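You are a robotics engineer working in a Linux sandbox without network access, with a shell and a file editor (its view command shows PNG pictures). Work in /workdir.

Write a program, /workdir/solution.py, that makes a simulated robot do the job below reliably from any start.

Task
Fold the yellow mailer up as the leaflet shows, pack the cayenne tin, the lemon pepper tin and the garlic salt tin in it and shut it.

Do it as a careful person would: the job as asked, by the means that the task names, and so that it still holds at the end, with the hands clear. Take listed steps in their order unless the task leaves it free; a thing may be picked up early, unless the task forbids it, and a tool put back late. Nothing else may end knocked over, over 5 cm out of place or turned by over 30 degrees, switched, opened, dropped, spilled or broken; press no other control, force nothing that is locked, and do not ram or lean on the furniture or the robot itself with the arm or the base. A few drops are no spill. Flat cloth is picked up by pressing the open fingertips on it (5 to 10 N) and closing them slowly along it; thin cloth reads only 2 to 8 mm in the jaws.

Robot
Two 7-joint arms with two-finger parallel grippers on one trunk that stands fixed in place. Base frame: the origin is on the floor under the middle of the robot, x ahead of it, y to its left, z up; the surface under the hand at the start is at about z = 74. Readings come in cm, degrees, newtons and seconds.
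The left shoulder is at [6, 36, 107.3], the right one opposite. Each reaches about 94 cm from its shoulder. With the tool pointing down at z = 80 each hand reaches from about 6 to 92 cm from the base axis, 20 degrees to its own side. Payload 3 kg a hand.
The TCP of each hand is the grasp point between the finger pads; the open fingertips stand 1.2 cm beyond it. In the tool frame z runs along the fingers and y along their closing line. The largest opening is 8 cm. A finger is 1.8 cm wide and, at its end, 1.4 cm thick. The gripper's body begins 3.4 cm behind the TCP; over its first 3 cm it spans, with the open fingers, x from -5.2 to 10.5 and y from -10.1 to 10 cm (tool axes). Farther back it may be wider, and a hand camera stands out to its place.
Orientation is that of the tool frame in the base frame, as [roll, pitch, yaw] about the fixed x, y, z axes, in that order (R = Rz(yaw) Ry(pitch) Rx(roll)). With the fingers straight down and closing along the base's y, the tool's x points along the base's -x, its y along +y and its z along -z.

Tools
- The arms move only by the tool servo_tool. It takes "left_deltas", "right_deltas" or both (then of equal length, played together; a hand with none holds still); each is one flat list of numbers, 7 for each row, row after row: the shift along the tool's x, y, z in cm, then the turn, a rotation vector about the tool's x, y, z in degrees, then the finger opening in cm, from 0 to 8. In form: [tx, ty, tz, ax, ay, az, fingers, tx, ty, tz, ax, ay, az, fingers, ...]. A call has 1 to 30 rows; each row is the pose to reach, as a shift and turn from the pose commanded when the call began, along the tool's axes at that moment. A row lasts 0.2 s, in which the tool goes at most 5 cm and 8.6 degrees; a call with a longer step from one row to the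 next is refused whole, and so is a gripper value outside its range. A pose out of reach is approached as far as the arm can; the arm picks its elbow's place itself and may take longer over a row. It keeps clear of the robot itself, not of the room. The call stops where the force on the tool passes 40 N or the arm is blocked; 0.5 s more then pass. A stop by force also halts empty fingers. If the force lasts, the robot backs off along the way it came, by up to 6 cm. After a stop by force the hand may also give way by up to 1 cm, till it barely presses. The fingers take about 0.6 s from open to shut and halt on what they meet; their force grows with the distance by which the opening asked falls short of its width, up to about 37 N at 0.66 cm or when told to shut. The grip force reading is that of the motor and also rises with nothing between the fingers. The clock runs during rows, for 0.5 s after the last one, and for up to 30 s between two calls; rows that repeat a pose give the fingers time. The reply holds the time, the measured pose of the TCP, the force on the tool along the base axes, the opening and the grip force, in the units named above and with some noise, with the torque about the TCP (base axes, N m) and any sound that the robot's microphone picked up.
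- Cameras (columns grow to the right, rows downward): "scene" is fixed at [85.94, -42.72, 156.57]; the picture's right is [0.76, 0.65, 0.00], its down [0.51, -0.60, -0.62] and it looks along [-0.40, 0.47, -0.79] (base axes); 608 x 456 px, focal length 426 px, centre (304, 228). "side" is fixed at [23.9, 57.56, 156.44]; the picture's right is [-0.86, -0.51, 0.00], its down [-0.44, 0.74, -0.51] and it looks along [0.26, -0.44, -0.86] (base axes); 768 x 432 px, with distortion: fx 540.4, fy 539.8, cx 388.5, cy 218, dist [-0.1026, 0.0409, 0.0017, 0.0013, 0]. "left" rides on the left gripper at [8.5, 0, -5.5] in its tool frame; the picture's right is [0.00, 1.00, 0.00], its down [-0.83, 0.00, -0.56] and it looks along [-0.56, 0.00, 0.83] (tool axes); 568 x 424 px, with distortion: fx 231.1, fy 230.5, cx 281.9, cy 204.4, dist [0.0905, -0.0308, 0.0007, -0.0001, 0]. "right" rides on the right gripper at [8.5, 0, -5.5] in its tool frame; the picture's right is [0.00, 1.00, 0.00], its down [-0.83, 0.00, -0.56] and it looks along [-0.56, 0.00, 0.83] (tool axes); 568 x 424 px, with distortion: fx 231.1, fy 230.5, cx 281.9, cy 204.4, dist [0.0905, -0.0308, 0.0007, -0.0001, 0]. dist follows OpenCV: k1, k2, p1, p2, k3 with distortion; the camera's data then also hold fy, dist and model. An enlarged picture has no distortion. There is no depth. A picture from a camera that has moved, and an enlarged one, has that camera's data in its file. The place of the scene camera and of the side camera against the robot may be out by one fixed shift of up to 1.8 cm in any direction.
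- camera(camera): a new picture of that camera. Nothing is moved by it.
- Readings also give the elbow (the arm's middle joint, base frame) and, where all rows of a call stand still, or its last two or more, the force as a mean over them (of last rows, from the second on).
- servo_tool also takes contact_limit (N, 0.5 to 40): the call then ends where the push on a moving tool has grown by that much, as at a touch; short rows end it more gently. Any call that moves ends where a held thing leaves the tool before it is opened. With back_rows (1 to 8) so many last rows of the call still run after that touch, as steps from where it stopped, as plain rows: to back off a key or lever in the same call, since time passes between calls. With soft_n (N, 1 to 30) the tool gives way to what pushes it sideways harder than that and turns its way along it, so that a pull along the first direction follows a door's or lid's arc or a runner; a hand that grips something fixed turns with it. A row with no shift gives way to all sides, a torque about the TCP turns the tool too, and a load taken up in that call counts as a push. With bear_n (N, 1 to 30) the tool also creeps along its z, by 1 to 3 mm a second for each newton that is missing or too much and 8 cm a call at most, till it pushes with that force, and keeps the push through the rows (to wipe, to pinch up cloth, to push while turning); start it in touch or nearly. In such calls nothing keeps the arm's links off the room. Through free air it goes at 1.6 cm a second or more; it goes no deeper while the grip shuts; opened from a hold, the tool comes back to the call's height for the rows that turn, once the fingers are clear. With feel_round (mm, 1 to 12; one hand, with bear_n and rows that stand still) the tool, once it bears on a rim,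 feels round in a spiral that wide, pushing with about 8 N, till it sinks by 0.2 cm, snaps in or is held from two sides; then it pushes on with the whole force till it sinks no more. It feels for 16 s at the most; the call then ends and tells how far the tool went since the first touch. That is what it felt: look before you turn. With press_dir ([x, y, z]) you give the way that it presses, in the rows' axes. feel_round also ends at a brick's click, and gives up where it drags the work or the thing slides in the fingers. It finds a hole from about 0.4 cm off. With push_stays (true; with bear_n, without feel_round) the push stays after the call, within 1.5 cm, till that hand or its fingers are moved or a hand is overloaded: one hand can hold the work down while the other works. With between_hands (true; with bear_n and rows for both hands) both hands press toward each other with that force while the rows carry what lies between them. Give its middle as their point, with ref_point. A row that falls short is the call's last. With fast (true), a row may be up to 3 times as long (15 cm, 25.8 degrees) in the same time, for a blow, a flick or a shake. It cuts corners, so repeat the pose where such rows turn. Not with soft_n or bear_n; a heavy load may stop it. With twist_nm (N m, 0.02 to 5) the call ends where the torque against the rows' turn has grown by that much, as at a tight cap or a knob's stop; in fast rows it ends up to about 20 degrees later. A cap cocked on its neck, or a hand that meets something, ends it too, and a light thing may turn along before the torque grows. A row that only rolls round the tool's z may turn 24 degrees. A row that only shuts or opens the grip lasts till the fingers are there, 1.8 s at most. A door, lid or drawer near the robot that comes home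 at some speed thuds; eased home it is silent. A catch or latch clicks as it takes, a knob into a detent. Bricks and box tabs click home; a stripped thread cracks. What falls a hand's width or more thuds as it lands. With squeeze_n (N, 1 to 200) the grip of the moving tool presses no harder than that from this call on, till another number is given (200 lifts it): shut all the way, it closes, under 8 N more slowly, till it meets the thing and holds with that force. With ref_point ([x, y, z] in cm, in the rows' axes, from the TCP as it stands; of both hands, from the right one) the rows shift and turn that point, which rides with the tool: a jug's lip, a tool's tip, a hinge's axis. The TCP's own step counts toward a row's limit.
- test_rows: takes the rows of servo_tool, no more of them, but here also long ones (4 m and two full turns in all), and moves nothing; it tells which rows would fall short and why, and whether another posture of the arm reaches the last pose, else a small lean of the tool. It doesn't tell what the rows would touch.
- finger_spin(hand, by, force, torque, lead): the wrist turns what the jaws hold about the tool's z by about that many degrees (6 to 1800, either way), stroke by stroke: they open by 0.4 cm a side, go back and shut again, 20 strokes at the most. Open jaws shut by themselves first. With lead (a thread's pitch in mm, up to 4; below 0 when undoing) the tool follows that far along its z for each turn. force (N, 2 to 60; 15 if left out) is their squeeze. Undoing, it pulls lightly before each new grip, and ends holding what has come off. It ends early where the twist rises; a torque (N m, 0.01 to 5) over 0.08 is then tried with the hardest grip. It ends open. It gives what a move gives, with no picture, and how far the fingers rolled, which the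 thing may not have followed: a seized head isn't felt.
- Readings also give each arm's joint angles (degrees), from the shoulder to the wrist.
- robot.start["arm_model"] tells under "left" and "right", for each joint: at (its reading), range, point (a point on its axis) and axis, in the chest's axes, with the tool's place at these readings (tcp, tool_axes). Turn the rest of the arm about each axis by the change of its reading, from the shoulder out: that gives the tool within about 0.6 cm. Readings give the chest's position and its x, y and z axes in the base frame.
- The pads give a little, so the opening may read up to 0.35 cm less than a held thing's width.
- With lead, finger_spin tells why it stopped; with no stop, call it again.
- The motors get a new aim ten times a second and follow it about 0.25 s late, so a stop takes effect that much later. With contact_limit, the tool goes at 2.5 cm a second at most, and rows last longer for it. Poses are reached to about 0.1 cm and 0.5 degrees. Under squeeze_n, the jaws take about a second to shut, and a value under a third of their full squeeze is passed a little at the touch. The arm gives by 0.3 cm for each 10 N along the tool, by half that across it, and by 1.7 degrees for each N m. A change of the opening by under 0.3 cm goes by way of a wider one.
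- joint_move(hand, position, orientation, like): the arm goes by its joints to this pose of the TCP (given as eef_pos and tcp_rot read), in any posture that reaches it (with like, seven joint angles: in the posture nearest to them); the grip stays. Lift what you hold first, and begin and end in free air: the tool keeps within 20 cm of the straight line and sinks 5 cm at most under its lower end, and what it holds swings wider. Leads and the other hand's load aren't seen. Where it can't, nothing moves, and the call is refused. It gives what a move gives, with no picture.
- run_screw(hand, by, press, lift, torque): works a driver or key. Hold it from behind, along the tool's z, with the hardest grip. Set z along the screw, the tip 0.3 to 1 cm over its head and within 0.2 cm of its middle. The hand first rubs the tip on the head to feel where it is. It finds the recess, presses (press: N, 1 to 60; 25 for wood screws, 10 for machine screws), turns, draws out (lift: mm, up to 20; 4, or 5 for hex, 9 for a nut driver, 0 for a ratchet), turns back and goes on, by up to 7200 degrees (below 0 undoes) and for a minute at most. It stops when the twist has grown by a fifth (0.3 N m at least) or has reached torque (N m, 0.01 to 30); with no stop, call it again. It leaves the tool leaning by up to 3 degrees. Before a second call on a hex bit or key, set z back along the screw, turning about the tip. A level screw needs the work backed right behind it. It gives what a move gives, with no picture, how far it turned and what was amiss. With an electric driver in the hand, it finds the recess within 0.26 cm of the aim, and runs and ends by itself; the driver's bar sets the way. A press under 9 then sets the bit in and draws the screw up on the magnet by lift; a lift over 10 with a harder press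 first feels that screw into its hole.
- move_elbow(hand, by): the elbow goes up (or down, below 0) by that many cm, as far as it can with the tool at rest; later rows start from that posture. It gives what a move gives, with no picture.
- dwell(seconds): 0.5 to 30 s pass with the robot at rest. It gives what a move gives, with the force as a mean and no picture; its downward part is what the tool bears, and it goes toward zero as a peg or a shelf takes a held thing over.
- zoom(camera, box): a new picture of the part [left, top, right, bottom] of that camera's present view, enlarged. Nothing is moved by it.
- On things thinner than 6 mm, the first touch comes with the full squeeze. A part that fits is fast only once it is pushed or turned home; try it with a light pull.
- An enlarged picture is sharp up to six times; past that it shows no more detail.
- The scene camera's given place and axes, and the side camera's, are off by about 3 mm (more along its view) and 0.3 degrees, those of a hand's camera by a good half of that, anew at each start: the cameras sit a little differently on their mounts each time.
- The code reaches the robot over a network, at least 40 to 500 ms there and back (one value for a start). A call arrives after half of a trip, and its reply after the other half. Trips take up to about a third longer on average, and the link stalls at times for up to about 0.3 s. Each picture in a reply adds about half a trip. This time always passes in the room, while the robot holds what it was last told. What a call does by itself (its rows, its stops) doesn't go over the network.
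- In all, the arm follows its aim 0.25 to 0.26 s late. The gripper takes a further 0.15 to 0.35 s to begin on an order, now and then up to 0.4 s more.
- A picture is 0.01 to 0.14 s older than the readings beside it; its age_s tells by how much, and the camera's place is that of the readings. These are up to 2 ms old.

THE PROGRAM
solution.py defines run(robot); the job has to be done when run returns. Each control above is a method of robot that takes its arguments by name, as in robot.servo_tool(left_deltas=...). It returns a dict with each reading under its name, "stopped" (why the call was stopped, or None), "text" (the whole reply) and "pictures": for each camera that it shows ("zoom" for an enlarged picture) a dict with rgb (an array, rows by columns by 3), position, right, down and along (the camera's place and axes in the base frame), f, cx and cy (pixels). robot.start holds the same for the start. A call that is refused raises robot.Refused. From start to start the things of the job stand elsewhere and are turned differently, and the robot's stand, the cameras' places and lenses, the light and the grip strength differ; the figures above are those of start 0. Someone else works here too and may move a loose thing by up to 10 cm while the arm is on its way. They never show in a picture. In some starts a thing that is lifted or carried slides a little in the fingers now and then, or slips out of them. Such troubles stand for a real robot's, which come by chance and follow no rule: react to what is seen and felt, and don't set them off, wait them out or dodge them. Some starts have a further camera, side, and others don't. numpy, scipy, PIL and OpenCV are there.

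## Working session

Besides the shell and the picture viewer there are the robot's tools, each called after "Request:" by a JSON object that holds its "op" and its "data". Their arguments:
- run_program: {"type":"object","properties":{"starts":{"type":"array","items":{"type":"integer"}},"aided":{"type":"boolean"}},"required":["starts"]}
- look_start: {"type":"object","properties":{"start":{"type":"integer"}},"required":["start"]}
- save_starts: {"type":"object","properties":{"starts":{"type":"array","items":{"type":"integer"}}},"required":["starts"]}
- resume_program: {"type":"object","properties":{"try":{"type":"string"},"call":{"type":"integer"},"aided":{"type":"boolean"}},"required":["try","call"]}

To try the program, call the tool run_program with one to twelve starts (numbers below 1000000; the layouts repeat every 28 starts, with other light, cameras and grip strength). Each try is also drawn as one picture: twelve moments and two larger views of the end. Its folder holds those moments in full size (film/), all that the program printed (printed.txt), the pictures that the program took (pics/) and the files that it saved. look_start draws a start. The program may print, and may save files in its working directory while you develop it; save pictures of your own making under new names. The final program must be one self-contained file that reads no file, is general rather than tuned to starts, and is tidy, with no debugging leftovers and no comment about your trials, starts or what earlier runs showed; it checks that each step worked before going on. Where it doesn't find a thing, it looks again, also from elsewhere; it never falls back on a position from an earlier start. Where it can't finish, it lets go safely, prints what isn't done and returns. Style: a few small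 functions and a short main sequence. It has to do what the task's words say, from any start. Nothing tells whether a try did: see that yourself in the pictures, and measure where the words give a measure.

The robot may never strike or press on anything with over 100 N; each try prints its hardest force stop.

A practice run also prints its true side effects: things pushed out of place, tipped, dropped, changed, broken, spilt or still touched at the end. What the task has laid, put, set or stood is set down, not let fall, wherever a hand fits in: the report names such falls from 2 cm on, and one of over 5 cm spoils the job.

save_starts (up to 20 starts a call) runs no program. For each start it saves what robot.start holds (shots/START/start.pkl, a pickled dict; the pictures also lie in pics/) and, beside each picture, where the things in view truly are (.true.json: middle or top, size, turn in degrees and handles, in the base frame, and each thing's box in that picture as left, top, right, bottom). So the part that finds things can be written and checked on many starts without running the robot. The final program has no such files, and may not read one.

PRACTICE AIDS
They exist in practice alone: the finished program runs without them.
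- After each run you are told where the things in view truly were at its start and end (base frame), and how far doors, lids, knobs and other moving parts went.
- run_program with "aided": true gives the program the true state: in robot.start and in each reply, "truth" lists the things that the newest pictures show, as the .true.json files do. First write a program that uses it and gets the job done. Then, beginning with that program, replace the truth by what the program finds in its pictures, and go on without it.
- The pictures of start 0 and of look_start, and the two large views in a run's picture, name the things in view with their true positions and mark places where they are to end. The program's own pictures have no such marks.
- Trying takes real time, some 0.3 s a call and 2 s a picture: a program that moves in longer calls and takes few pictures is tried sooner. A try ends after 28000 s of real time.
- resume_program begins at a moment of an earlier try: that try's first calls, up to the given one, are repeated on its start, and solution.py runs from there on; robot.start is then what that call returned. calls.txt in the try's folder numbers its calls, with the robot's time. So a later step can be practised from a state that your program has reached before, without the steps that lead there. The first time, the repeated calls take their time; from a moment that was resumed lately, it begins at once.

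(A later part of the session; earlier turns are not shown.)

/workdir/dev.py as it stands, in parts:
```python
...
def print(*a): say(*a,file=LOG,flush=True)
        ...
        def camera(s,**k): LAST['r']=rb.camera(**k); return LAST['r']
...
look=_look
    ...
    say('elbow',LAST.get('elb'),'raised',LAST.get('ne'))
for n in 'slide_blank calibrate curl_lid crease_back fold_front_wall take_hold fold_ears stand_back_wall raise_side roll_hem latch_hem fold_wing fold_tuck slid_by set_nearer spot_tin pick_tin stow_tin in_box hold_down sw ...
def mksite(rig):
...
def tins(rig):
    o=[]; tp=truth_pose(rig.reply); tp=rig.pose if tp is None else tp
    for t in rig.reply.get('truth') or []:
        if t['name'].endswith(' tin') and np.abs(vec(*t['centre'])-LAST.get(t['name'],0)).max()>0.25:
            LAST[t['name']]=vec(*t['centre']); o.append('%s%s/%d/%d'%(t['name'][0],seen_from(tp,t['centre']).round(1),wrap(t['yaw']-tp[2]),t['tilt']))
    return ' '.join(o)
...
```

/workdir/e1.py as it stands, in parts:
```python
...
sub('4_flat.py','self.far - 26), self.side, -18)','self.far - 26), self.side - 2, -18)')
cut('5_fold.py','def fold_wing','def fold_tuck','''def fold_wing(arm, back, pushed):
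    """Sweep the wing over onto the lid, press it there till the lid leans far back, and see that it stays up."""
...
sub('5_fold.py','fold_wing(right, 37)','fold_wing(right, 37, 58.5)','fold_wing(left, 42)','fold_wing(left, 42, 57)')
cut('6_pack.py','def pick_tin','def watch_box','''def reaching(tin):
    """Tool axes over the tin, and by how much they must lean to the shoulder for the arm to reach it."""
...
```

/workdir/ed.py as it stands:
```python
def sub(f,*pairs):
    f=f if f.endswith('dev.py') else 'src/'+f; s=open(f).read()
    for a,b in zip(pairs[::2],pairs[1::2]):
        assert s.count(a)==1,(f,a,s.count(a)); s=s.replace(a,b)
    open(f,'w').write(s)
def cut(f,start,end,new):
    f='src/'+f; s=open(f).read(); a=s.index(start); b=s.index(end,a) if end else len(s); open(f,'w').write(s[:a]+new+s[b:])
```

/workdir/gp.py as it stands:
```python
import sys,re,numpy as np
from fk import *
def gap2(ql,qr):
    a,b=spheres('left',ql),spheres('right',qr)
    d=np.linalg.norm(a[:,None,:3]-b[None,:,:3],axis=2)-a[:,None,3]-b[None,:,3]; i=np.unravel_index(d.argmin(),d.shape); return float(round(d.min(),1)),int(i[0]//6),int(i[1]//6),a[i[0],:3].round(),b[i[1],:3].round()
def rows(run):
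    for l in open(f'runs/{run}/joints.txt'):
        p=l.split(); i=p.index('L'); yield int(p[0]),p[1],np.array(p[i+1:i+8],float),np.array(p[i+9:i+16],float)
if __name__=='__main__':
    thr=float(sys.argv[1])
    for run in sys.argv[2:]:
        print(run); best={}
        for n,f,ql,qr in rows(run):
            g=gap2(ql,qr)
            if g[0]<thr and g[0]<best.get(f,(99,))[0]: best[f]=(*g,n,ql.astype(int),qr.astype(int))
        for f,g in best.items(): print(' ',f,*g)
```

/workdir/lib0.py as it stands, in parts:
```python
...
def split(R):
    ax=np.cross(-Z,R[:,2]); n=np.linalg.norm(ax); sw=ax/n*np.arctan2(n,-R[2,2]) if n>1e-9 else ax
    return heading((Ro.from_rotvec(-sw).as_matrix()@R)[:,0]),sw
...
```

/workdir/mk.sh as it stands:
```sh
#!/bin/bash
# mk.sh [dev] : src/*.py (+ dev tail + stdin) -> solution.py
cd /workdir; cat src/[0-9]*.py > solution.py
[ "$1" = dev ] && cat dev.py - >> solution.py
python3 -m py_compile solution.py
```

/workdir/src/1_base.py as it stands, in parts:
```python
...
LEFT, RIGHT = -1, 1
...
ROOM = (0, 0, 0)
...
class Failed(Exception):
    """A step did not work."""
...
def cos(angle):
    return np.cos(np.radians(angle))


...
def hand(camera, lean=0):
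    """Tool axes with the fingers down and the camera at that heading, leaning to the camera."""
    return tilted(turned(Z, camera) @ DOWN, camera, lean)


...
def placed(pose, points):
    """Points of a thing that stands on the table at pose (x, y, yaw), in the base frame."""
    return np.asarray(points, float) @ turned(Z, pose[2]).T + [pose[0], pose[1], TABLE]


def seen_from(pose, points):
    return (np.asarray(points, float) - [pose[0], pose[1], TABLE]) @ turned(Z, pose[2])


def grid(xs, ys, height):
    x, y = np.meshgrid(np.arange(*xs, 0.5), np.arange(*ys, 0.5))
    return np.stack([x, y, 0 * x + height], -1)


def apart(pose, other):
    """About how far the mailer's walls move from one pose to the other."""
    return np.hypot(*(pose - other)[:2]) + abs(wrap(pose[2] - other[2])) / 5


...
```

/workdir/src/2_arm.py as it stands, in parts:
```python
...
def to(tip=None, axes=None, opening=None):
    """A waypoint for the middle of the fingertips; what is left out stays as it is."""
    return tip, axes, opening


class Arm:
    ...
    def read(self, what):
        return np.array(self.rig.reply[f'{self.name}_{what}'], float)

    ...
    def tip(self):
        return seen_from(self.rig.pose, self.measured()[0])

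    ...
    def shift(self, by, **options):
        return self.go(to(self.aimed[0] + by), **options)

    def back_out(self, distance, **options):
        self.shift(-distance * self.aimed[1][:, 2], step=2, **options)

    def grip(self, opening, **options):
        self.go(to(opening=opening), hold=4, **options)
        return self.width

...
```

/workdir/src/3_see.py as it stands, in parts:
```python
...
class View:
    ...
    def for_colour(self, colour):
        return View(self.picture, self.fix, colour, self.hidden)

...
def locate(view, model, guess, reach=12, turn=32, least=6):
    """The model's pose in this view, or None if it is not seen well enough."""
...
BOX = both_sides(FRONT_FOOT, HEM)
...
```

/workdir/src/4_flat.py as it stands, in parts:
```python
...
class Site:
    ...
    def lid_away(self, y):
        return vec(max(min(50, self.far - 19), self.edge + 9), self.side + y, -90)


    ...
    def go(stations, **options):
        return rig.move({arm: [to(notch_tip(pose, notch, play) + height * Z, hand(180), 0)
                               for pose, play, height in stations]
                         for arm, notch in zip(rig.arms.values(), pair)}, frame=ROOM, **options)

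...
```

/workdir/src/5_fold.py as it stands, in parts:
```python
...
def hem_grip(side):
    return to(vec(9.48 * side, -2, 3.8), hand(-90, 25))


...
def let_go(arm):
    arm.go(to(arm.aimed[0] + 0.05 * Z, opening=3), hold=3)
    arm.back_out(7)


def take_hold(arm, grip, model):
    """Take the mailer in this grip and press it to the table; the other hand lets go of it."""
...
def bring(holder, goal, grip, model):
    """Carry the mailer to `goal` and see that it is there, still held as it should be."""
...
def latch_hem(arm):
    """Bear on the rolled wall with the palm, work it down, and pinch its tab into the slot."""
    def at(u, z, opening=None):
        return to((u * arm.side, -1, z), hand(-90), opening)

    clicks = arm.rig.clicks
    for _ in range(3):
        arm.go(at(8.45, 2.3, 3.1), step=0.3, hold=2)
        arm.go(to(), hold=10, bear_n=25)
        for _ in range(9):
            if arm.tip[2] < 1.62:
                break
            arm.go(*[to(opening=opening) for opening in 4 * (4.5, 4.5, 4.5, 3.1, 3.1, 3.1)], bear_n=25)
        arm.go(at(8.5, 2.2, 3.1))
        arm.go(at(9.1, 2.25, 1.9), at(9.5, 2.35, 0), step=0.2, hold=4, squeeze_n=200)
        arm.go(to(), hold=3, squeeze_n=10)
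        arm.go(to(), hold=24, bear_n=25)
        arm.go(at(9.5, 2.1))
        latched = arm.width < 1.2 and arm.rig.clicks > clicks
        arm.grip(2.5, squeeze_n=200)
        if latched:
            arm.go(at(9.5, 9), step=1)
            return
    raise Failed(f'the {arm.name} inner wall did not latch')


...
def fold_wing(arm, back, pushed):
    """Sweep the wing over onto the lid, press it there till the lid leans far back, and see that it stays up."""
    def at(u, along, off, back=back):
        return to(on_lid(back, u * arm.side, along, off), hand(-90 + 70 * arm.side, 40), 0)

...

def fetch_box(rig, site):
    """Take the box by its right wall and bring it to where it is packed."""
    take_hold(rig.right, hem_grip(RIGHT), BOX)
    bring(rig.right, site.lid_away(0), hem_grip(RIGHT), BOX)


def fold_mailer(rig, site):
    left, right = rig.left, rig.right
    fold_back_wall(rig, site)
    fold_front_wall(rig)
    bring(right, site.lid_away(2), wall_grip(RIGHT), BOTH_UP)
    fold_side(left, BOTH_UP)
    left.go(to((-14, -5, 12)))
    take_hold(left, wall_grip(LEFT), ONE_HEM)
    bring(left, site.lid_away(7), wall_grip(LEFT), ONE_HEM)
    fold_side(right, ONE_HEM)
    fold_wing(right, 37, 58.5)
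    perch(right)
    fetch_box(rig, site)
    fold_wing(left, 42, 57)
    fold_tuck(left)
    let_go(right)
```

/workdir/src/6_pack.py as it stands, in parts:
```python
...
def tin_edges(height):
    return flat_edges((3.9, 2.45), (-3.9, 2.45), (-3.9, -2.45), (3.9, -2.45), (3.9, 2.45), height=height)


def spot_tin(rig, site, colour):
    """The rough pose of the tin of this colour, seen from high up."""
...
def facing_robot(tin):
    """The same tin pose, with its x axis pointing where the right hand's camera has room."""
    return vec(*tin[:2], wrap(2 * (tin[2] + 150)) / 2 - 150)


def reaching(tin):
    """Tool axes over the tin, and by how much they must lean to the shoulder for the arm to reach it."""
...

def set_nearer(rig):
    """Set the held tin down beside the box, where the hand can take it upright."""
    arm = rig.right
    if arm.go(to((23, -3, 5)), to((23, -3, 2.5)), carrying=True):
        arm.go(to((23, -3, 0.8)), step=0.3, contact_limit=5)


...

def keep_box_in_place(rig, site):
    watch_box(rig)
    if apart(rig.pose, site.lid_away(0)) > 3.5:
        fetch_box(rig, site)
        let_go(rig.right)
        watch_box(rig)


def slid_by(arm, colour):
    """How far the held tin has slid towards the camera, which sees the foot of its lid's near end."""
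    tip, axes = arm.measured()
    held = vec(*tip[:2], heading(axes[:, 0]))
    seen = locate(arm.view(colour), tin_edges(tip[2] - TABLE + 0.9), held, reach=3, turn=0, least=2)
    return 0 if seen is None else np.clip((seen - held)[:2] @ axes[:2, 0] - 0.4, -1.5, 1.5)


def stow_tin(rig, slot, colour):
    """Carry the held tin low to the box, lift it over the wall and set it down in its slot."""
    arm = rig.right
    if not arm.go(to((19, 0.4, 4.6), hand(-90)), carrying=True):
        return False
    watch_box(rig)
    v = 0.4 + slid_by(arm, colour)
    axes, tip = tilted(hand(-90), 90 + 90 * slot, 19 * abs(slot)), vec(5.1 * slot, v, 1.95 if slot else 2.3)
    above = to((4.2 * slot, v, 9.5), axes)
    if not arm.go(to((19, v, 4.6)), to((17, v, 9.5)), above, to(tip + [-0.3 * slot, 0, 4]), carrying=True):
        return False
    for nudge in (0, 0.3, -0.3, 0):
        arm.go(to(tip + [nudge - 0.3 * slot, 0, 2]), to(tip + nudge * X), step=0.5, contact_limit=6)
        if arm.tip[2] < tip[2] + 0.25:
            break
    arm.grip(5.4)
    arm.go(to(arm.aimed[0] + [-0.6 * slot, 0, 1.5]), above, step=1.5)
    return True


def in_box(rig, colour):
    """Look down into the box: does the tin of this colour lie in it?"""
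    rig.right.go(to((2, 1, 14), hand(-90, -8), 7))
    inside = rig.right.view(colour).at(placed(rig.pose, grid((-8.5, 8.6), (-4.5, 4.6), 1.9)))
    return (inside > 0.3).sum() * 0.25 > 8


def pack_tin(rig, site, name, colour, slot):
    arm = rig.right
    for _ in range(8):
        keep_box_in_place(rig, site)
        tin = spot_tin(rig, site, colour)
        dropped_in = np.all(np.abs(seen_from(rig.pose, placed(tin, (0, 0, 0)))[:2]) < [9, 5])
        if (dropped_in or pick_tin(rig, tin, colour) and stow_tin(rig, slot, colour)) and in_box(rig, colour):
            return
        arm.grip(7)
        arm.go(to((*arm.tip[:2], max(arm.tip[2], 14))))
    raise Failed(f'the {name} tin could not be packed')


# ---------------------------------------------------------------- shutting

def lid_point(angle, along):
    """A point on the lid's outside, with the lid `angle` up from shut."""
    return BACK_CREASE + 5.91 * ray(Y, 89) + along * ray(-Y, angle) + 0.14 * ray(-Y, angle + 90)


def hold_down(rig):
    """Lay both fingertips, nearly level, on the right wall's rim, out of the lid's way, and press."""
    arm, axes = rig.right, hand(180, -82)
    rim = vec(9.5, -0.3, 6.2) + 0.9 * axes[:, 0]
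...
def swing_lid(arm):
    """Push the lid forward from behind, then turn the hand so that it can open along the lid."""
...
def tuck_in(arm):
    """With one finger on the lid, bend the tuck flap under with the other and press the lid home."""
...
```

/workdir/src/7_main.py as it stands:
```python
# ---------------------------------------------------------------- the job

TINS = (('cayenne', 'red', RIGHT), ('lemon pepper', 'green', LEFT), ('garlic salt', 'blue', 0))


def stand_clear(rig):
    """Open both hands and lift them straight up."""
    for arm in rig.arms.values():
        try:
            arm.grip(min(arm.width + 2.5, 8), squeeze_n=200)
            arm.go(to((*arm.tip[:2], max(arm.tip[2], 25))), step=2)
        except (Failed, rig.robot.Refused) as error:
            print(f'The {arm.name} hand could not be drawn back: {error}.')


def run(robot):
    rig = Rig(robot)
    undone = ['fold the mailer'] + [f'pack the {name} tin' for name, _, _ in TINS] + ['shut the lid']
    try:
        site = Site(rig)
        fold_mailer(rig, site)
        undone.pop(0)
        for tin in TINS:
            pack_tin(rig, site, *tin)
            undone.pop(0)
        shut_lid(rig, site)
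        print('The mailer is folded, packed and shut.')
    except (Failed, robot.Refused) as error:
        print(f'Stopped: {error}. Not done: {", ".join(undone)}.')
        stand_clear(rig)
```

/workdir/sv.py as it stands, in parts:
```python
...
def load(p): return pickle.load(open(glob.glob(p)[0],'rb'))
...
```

View /workdir/pics/a.jpg

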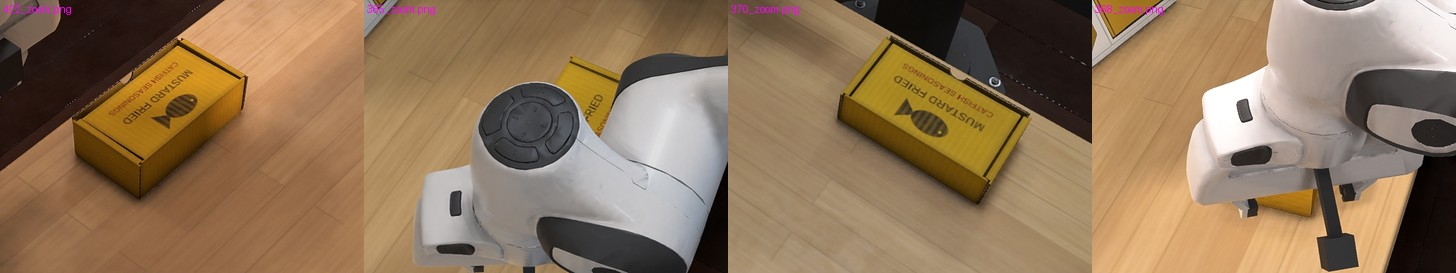

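```bash
cd /workdir && for s in 62 66 40 53 74 47 29 45; do echo $s $(grep -oh "[lr]lwg=[0-9]*" runs/098_start$s/log.txt | tr '\n' ' ') $(grep -h "stow_tin t" runs/098_start$s/log.txt | grep -oh "[clg]\[[^/]*/[-0-9]*/[0-9]*" | tr -s ' ' | tr '\n' ' '); done; grep -h "ELB" runs/098*/log.txt | cut -c1-150 | head -5; python3 gp.py 0.8 098_start62 098_start47 098_start45 | cut -c1-60
```

```text
62 rlwg=69 rlwg=93 llwg=90 c[5.1 0.3 1.1]/-90/0 l[-5.4 0.6 1.1]/-90/0 g[0. 0.5 1.1]/-89/0
66 rlwg=68 rlwg=91 llwg=91 c[5.1 0.6 1.1]/-91/0 c[5.2 0.5 1.1]/-91/0 l[-5.3 0.5 1.1]/-90/0 g[0.2 0.6 1.1]/-90/0
40 rlwg=67 rlwg=89 llwg=92 c[5.3 0.5 1.1]/89/0 c[5.4 0.5 1.1]/89/0 l[-5.2 0.3 1.1]/91/0 g[0.1 0.4 1.1]/89/0
53 rlwg=68 rlwg=88 llwg=92 c[5.4 0.5 1.1]/90/0 c[5.6 0.5 1.1]/90/0 l[-5.2 0.3 1.1]/90/0 g[0.1 0.3 1.1]/90/0
74 rlwg=69 rlwg=89 llwg=93 c[5.2 0.4 1.1]/90/0 l[-5.4 0.7 1.1]/90/0 g[0. 0.5 1.1]/89/0
47 rlwg=69 rlwg=89 llwg=91 c[5.2 0.3 1.1]/89/0 c[5.3 0.3 1.1]/90/0 l[-5.2 0.5 1.1]/90/0 g[-0.1 0.5 1.1]/90/0
29 rlwg=68 rlwg=92 llwg=92 c[5.2 0.3 1.1]/89/0 l[-5.2 0.4 1.1]/88/0 g[-0.1 0.4 1.1]/89/0
45 rlwg=70 rlwg=91 llwg=94 c[5. 0.2 1.1]/88/0 c[5.1 0.2 1.1]/89/0 l[-5.2 0.5 1.1]/90/0 c[5.2 0.2 1.1]/89/0 l[-5.1 0.6 1.1]/90/0 g[0.4 0.7 2. ]/89/21
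[13] overlook:511 L[ 4.11 19.32 37.01] R[-40.93  10.3   30.08] M[51.8 19.8  6.6]  ELB[  1. -39. 139.] [ 24 -26  -6 147  -3  58  20]
[22] overlook:511 L[-9.38  3.76 36.84] R[-12.49 -42.38  29.99] d[ 0.35 -0.03 -0.01] M[ 50.7  20.5 -13.2]  ELB[  1. -39. 139.] [ 25 -24  -7 147  -3  58
098_start62
098_start47
098_start45
```

```bash
cd /workdir && grep -H "held thing left" runs/09*/log.txt | sed 's/runs\///; s/\/log.txt//; s/the held thing.*//' | cut -c1-150 | head -20; grep -H "slid_by t" runs/09*/log.txt | awk '{print $1,$4}' | sed 's/runs\///; s/\/log.txt//' | awk '{ if ($2>0.35||$2<-0.35) print }'; grep -h "t=" runs/098_start29/log.txt | cut -c1-40 | awk '{printf "%s %s %s; ",$2,$3,$4}'
```

```text
093_start28:[166] latch_hem:889 R[ 8.61 -1.14  1.62] M[ 49.5  29.2 -89.7] riw=65 stopped in row 1 (right hand): 
093_start36:[149] latch_hem:889 R[ 8.67 -1.12  1.59] M[ 50.3  29.2 -90. ] riw=65 stopped in row 1 (right hand): 
093_start41:[96] roll_hem:873 L[-8.53 -1.02  2.83] M[ 50.   23.8 -90.4] bw=75 lbe=89 liw=88 low=88 lwt=58 stopped in row 10 (left hand): 
093_start41:[105] latch_hem:889 L[-8.87 -1.24  1.95] F[-5.2  1.2 -1. ] g2.23 bw=82 lfe=90 lwt=77 stopped in row 1 (left hand): 
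093_start41:[150] latch_hem:889 R[ 8.72 -1.28  1.6 ] M[ 50.1  29.2 -89.7] riw=66 stopped in row 1 (right hand): 
093_start41:[211] stow_tin:1029 R[18.98  0.1   4.74] M[ 50.   22.  -89.9]  stopped in row 4 (right hand): 
093_start47:[98] latch_hem:888 L[-8.57 -0.86  1.88] F[ 3.3 -2.8  5.3] g4.64 M[ 45.7  24.  -90.5] lbe=89 stopped in row 24 (left hand): 
093_start47:[103] latch_hem:888 L[-8.82 -0.71  1.62] F[1.1 0.  5.3] bw=82 liw=74 lwt=84 stopped in row 24 (left hand): 
093_start50:[109] latch_hem:888 L[-8.49 -0.9   1.93] F[-0.3 -1.5  3.7] g4.48 M[ 50.3  24.2 -90.3] lbe=92 liw=92 lwt=56 stopped in row 12 (left hand): 
093_start50:[111] latch_hem:888 L[-8.51 -0.82  1.86] F[ 2.5 -2.7  5.7] bw=78 lbe=89 lwt=64 stopped in row 24 (left hand): 
093_start50:[113] latch_hem:888 L[-8.72 -0.74  1.76] F[ 1.2 -0.5  5. ] bw=80 liw=84 lwt=74 stopped in row 24 (left hand): 
093_start50:[159] latch_hem:889 R[ 8.65 -1.12  1.67] M[ 50.   29.2 -89.5] riw=67 stopped in row 1 (right hand): 
093_start53:[101] latch_hem:889 L[-8.57 -1.16  1.87] M[ 49.5  24.4 -90. ] bw=82 liw=81 lwt=73 stopped in row 1 (left hand): 
093_start53:[293] tuck_in:1117 L[ 1.5  -1.37  9.48] F[ 1.  -1.5  2.3] l=49 tf=110 stopped in row 2 (left hand): 
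093_start55:[104] roll_hem:873 L[-8.52 -0.99  2.9 ] M[ 49.9  24.1 -90. ] bw=73 lbe=92 liw=92 low=90 lwt=56 stopped in row 10 (left hand): 
093_start55:[108] latch_hem:888 L[-8.51 -0.95  1.93] F[-0.6 -1.6  4.3] lbe=91 liw=99 stopped in row 24 (left hand): 
096_start40:[105] roll_hem:879 L[-8.5  -1.    2.76] M[ 50.3  23.7 -90.6] lbe=93 liw=89 low=90 lwt=59 stopped in row 10 (left hand): 
096_start47:[96] roll_hem:879 L[-8.38 -0.96  2.8 ] M[ 45.7  23.9 -90.6] bw=74 lbe=92 liw=88 low=90 lwt=58 stopped in row 10 (left hand): 
096_start47:[151] latch_hem:895 R[ 8.79 -1.19  1.62] M[ 45.5  29.  -90. ] riw=66 stopped in row 1 (right hand): 
096_start53:[110] latch_hem:894 L[-8.51 -0.79  1.93] g4.41 M[ 49.8  24.  -90.9] lbe=89 liw=90 stopped in row 24 (left hand): 
096_start40:[231] -0.5106213557238157
slide_blank t=35 ; slide_blank t=55 ; calibrate t=84 True; curl_lid t=115 l=8; crease_back t=145 True; fold_front_wall t=184 bw=70; fold_ears t=214 lbe=76; stand_back_wall t=222 ; raise_side t=238 True; roll_hem t=251 lbe=91; latch_hem:903 L[-8.49 -1.29; latch_hem:906 L[-9.5 -0.87; latch_hem t=327 ; take_hold t=346 ; fold_ears t=375 rbe=74; raise_side t=393 True; roll_hem t=408 rbe=89; latch_hem t=431 rlwg=68; fold_wing t=454 l=-32; take_hold t=473 ; fold_wing t=496 llwg=92; fold_tuck t=513 tf=48; spot_tin t=525 [; pick_tin t=538 True; slid_by t=544 -0.11128718200296883; stow_tin t=555 True; in_box t=557 True; spot_tin t=563 [; pick_tin t=576 True; slid_by t=582 -0.12963113185340863; stow_tin t=594 True; in_box t=595 True; spot_tin t=601 [; pick_tin t=614 True; slid_by t=620 -0.17489697895500608; stow_tin t=631 True; in_box t=633 True; hold_down t=653 ; swing_lid:1159 L[-3. -0.39; swing_lid t=669 ; tuck_in t=698 l=91; is_shut t=715 True; 
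```

```bash
cd /workdir && for r in runs/096_* runs/097_* runs/098_*; do grep -h "roll_hem t=\|latch_hem t=" $r/log.txt | grep -o "t=[0-9]*" | tr -d 't=' | tr '\n' ' ' | awk -v r=${r#runs/} '{printf "%s:%d/%d ", substr(r,10), $2-$1, $4-$3}'; done; echo; sed -n '/roll_hem t/,/latch_hem t/p' runs/098_start29/log.txt | head -8 | cut -c1-210; grep -c . runs/098_start29/joints.txt; grep -h "latch_hem" runs/098_start29/joints.txt | awk '{print $1}' | tr '\n' ' '
```

```text
28:-210/80 40:-173/71 47:71/-270 53:-179/77 55:71/-297 57:-169/115 59:69/-263 60:-158/75 62:67/-264 66:-160/74 74:79/-298 29:-172/79 31:-149/74 37:-174/80 40:-164/71 44:-138/71 45:51/-251 47:-156/74 53:-152/77 62:-155/78 66:-159/78 69:-214/75 74:-170/74 29:-193/81 40:-163/72 45:61/-258 47:-159/73 53:-171/80 62:61/-293 66:62/-257 74:-173/73 
[108] roll_hem t=251  lbe=91 liw=90 low=89 lwt=58 
[117] latch_hem:903 L[-8.49 -1.29  1.82] M[ 50.2  24.  -90. ] bw=82 liw=78 lwt=76 stopped in row 1 (left hand): the held thing left the tool; the commanded pose is now the measured one
[121] latch_hem:906 L[-9.5  -0.87  1.57] d[-0.04 -0.08  0.71] F[-2.7 -5.3 23.6] g0.93 liw=92 lwt=88 heard: click
[124] latch_hem t=327   
[160] roll_hem t=408  rbe=89 riw=58 row=90 rwt=90 
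[163] latch_hem:903 R[ 8.77 -1.13  1.62] g4.6 M[ 50.1  29.1 -89.8] rfe=89 stopped in row 1 (right hand): the held thing left the tool; the commanded pose is now the measured one
[167] latch_hem:906 R[ 9.49 -0.84  1.56] d[ 0.12 -0.06  0.72] F[ 7.7 -3.9 24. ] g0.94 riw=91 heard: click
[170] latch_hem t=431  rlwg=68 
235
109 110 111 112 113 114 115 116 117 118 119 120 121 122 123 124 161 162 163 164 165 166 167 168 169 170 
```

```bash
cd /workdir && cat > lt.py <<'E'
import sys,re,glob
for pat in sys.argv[1:]:
  for r in sorted(glob.glob(f'runs/{pat}*')):
    t=open(r+'/log.txt').read(); a=re.findall(r'\[(\d+)\] roll_hem t',t); b=re.findall(r'\[(\d+)\] latch_hem t',t)
    print(r.split('start')[1],[int(y)-int(x) for x,y in zip(a,b)],end='; ')
  print()
E
python3 lt.py 096 097 098
```

```text
28 [13, 9]; 40 [14, 9]; 47 [15, 10]; 53 [16, 9]; 55 [16, 9]; 57 [17, 9]; 59 [16, 10]; 60 [17, 10]; 62 [16, 9]; 66 [15, 9]; 69 []; 74 [15, 10]; 
29 [15, 9]; 31 [18, 17]; 37 [14, 9]; 40 [14, 9]; 44 [14, 17]; 45 [12, 9]; 47 [16, 9]; 53 [19, 9]; 62 [16, 9]; 66 [14, 9]; 69 [16, 10]; 74 [16, 9]; 
29 [16, 10]; 40 [15, 9]; 45 [14, 9]; 47 [17, 10]; 53 [15, 9]; 62 [14, 9]; 66 [14, 9]; 74 [14, 9]; 
```

```bash
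cd /workdir && for s in 31 44; do grep "latch_hem" runs/097_start$s/log.txt | tail -5 | cut -c1-190; done; grep "latch_hem" runs/097_start53/log.txt | head -5| cut -c1-190
```

```text
[107] latch_hem:903 L[-8.63 -1.23  2.08]  stopped in row 1 (left hand): the held thing left the tool; the commanded pose is now the measured one
[111] latch_hem:906 L[-9.57 -0.88  1.6 ] d[-0.07 -0.07  0.77] F[-4.6 -4.3 25.8] g0.96 liw=95 lwt=86 heard: click
[114] latch_hem t=279   
[164] latch_hem:906 R[ 9.62 -1.13  1.58] d[ 0.05 -0.08  0.77] F[ 3.5 -5.2 25.6] g0.91 M[ 50.3  29.2 -90.3] riw=91 heard: click
[167] latch_hem t=391  rlwg=68 
[101] latch_hem:902 L[-8.47 -0.86  1.84] F[ 4.5 -0.6  4.6] g4.24 M[ 52.3  23.9 -90.7] bw=78 liw=85 lwt=64 stopped in row 24 (left hand): the held thing left the tool; the commanded pose is n
[108] latch_hem:906 L[-9.55 -0.89  1.56] d[-0.04 -0.08  0.68] F[-2.8 -5.1 22.6] g0.96 bw=83 liw=92 lwt=89 heard: click
[111] latch_hem t=258   
[161] latch_hem:906 R[ 9.55 -1.18  1.57] d[ 0.09 -0.11  0.73] F[ 6.  -7.5 24.2] g0.93 M[ 52.1  29.  -90. ] riw=90 heard: click
[164] latch_hem t=367  rlwg=67 
[96] latch_hem:897 L[-8.56 -0.95  2.47] M[ 49.5  24.2 -90.6] lbe=91 liw=98 lwt=52 stopped in row 3 (left hand): the held thing left the tool; the commanded pose is now the measured one
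[111] latch_hem:906 L[-9.57 -1.17  1.59] d[-0.08 -0.03  0.66] F[-5.  -1.9 22.1] g0.94 bw=83 liw=92 lwt=88 heard: click
[114] latch_hem t=304   
[156] latch_hem:906 R[ 9.52 -1.06  1.55] d[ 0.05 -0.08  0.75] F[ 3.3 -5.2 24.9] g0.94 M[ 49.5  29.  -89.4] riw=90 heard: click
[159] latch_hem t=403  rlwg=69 
```

```bash
cd /workdir && grep -H "look[lr] moved" runs/0[89]*/log.txt | awk '{ if ($5>1.6) print }' | cut -c1-130 | head; cat > t5.py <<'E'
import glob,pickle,numpy as np
for r in sorted(glob.glob('runs/09[2-8]*')):
    first={}; msg=set()
    for f in sorted(glob.glob(r+'/v*.pkl')):
        d=pickle.load(open(f,'rb'))
        for t in d['truth']:
            n=t['name']
            if n.endswith('tin') or 'board' in n or 'leaflet' in n:
                c=np.array(t['centre']); first.setdefault(n,c)
                if np.linalg.norm(c-first[n])>2 and np.linalg.norm(c[:2]-first[n][:2])<14 and n not in msg: msg.add(n); print(r,f.split('/')[-1],n,first[n],c)
E
python3 t5.py
```

```text
runs/096_start55/log.txt:[340] watch_box lookl moved 2.19 err [0.03 0.41 2.74] 
runs/096_start57/log.txt:[377] watch_box lookl moved 2.16 err [-0.09  0.18  2.38] 
runs/096_start74/log.txt:[332] watch_box lookl moved 2.77 err [-0.    0.11  0.86] 
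runs/093_start41 v216_spot_tin.pkl cayenne tin [ 48.3 -11.9  75.6] [49.3 -2.1 74.8]
runs/093_start53 v256_watch_box.pkl garlic salt tin [58.6 -7.8 75.6] [49.7  2.7 78.6]
runs/096_start53 v286_watch_box.pkl garlic salt tin [58.6 -7.8 75.6] [ 58.3 -10.7  75.6]
```

```bash
cd /workdir && sed -n '/^\[255\]/,/^\[305\]/p' runs/096_start53/log.txt | cut -c1-170; sed -n '/^\[205\]/,/^\[236\]/p' runs/093_start41/log.txt | cut -c1-140 | head -8
```

```text
[255] stow_tin t=558 True lwt=86 c[5.6 0.4 1.1]/90/0 l[-5.1  0.3  1.1]/90/0
[257] in_box t=559 True  
[259] watch_box lookl moved 0.62 err [0.01 0.02 0.31] 
[262] spot_tin t=565 [58.5 -8.  12. ]  
[269] pick_tin t=576 False  g[30.4  8.5  2.1]/118/11
[273] watch_box lookl moved 0.06 err [0.05 0.06 0.1 ] 
[276] spot_tin t=585 [58.  -7.5 28. ]  g[30.2  8.4  1.6]/118/0
[281] pick_tin:1026 R[29.98  8.39  2.45] M[ 49.3  22.5 -89.4]  stopped in row 7 (right hand): the force on the tool changed by as much as was asked; the commanded pose no
[282] pick_tin t=594 False  g[33.3  8.7  1.6]/118/0
[286] watch_box lookl moved 0.04 err [0.03 0.07 0.17] 
[289] spot_tin t=601 [ 58.5 -10.5  28. ]  
[296] pick_tin t=612 True  g[33.4  8.7  4.7]/118/0
[299] watch_box lookl moved 0.03 err [0.02 0.05 0.2 ] 
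[300] slid_by t=614 -0.02191592786374774  
[305] stow_tin t=625 True  g[0.1 0.5 1.1]/90/0
```

```bash
cd /workdir && cat > e2.py <<'E'
from ed import *
sub('5_fold.py','fold_wing(right, 37, 58.5)','fold_wing(right, 37, 60.5)','fold_wing(left, 42, 57)','fold_wing(left, 42, 57.5)',
'''    clicks = arm.rig.clicks
    for _ in range(3):''','''    clicks = arm.rig.clicks
    for _ in range(5):''',
'''def fetch_box(rig, site):
    """Take the box by its right wall and bring it to where it is packed."""
    take_hold(rig.right, hem_grip(RIGHT), BOX)
    bring(rig.right, site.lid_away(0), hem_grip(RIGHT), BOX)
''','''def fetch_box(rig, goal):
    """Take the box by its right wall and bring it there."""
    take_hold(rig.right, hem_grip(RIGHT), BOX)
    bring(rig.right, goal, hem_grip(RIGHT), BOX)
''','    fetch_box(rig, site)\n    fold_wing','    fetch_box(rig, site.lid_away(0))\n    fold_wing')
cut('6_pack.py','def set_nearer','def slid_by','''def sight_tin(arm, tin, colour):
    """The tin's pose from close above, and the height of what it lies on; None if it is not there."""
    for _ in range(3):
        tin = facing_robot(tin)
        axes, _ = reaching(tin)
        arm.go(to(-12 * axes[:, 2], axes, 7), frame=tin)
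        view = arm.view(colour)
        floor = 0.8 * (view.for_colour('teal').at(placed(tin, grid((-5, 5.1), (-4, 4.1), 0.8))).max(0).mean() > 0.3)
        before, tin = tin, locate(view, tin_edges(floor + 1.6), tin, reach=8, turn=90, least=4)
        if tin is None:
            return None
        if np.hypot(*(tin - before)[:2]) < 1.5:
            break
    return facing_robot(tin), floor


def pick_tin(arm, tin, colour):
    """Take the tin by its long sides and lift it a little; tell whether it is held."""
    sighting = sight_tin(arm, tin, colour)
    if sighting is None:
        return False
    tin, floor = sighting
    axes, lean = reaching(tin)
    arm.go(to((0, 0, 5), axes), frame=tin)
    if not arm.go(to((0, 0, floor + 0.7 + lean / 100)), frame=tin, step=0.5, contact_limit=5):
        arm.shift(0.4 * Z)
    return 4.4 < arm.grip(0) < 5.3 and arm.go(to((0, 0, 4.6)), frame=tin, carrying=True) and arm.width > 4.4


def set_aside(arm, site):
    """Set the held tin down where the upright hand can take it, clear of the box."""
    if arm.go(to((25, -3, 4.6)), to((25, -3, 2.8)), frame=site.lid_away(0), carrying=True):
        arm.shift(-2 * Z, step=0.3, contact_limit=5)


def watch_box(rig):
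    """Look at the open box from its left, out of the right hand's way."""
    rig.left.go(to((-24, -7, 19), hand(-150, 10), 8))
    return look(rig.left, BOX)


def keep_box_at(rig, goal):
    watch_box(rig)
    if apart(rig.pose, goal) > 3.5:
        fetch_box(rig, goal)
        let_go(rig.right)
        watch_box(rig)


''')
sub('6_pack.py','to((19, 0.4, 4.6), hand(-90))','to((22, 0.4, 4.6), hand(-90))','to((19, v, 4.6)), to((17, v, 9.5))','to((20, v, 4.6)), to((17, v, 9.5))','5.1 * slot','5.2 * slot')
cut('6_pack.py','def pack_tin','# ---------------------------------------------------------------- shutting','''def pack_tin(rig, site, name, colour, slot):
    arm = rig.right
    for _ in range(10):
        keep_box_at(rig, site.lid_away(0))
        tin = spot_tin(rig, site, colour)
        u, v, _ = np.abs(seen_from(rig.pose, placed(tin, (0, 0, 0))))
        inside = u < 9 and v < 5
        too_close = u < 20.5 and v < 15 and not inside
        if too_close:
            keep_box_at(rig, site.lid_away(10))
        if not inside and pick_tin(arm, tin, colour):
            if too_close or arm.aim[1][2, 2] > -cos(2):
                set_aside(arm, site)
            else:
                inside = stow_tin(rig, slot, colour)
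        if inside and in_box(rig, colour):
            return
        arm.grip(7)
        arm.go(to((*arm.tip[:2], max(arm.tip[2], 14))))
    raise Failed(f'the {name} tin could not be packed')


''')
sub('6_pack.py','''    keep_box_in_place(rig, site)
    for _ in range(3):
        hold_down(rig)
        swing_lid(rig.left)
        tuck_in(rig.left)
''','''    keep_box_at(rig, site.lid_away(0))
    for _ in range(4):
        hold_down(rig)
        try:
            swing_lid(rig.left)
            tuck_in(rig.left)
        except Failed:
            rig.left.back_out(6)
''')
sub('7_main.py','''    """Open both hands and lift them straight up."""
    for arm in rig.arms.values():
        try:
''','''    """Set down a tin that is still held, open both hands and lift them straight up."""
    for arm in rig.arms.values():
        try:
            if arm.width > arm.aim[2] + 4:
                arm.go(to((*arm.tip[:2], 0.8)), step=0.5, contact_limit=5)
''')
sub('dev.py','set_nearer','set_aside')
E
python3 e2.py; cat > slip.txt <<'E'
PLAN={'red':['stack',(15,0.4,9.5)],'green':[(22,0.4,4.6),(10.5,0.4,9.5)],'blue':[(5,0.4,9.5)]}
stow1=stow_tin
def stow_tin(rig,slot,colour):
    if not PLAN[colour]: return stow1(rig,slot,colour)
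    p=PLAN[colour].pop(0); a=rig.right
    if p=='stack':
        t=[t for t in rig.robot.camera(camera='right')['truth'] if t['name'].startswith('lemon')]
        if not t: return stow_tin(rig,slot,colour)
        c=t[0]['centre']; a.go(to((c[0]+0.6,c[1]+0.8,4.6)),frame=ROOM)
    else:
        a.go(to((22,0.4,4.6),hand(-90)),to((20,0.4,p[2])),to(p))
    a.grip(7); print('DROPPED',colour,p,tins(rig)); return False
E
cat slip.txt full.txt | sed "s/VERB.update.*/pass/" | ./mk.sh dev
```

```text
(no output)
```

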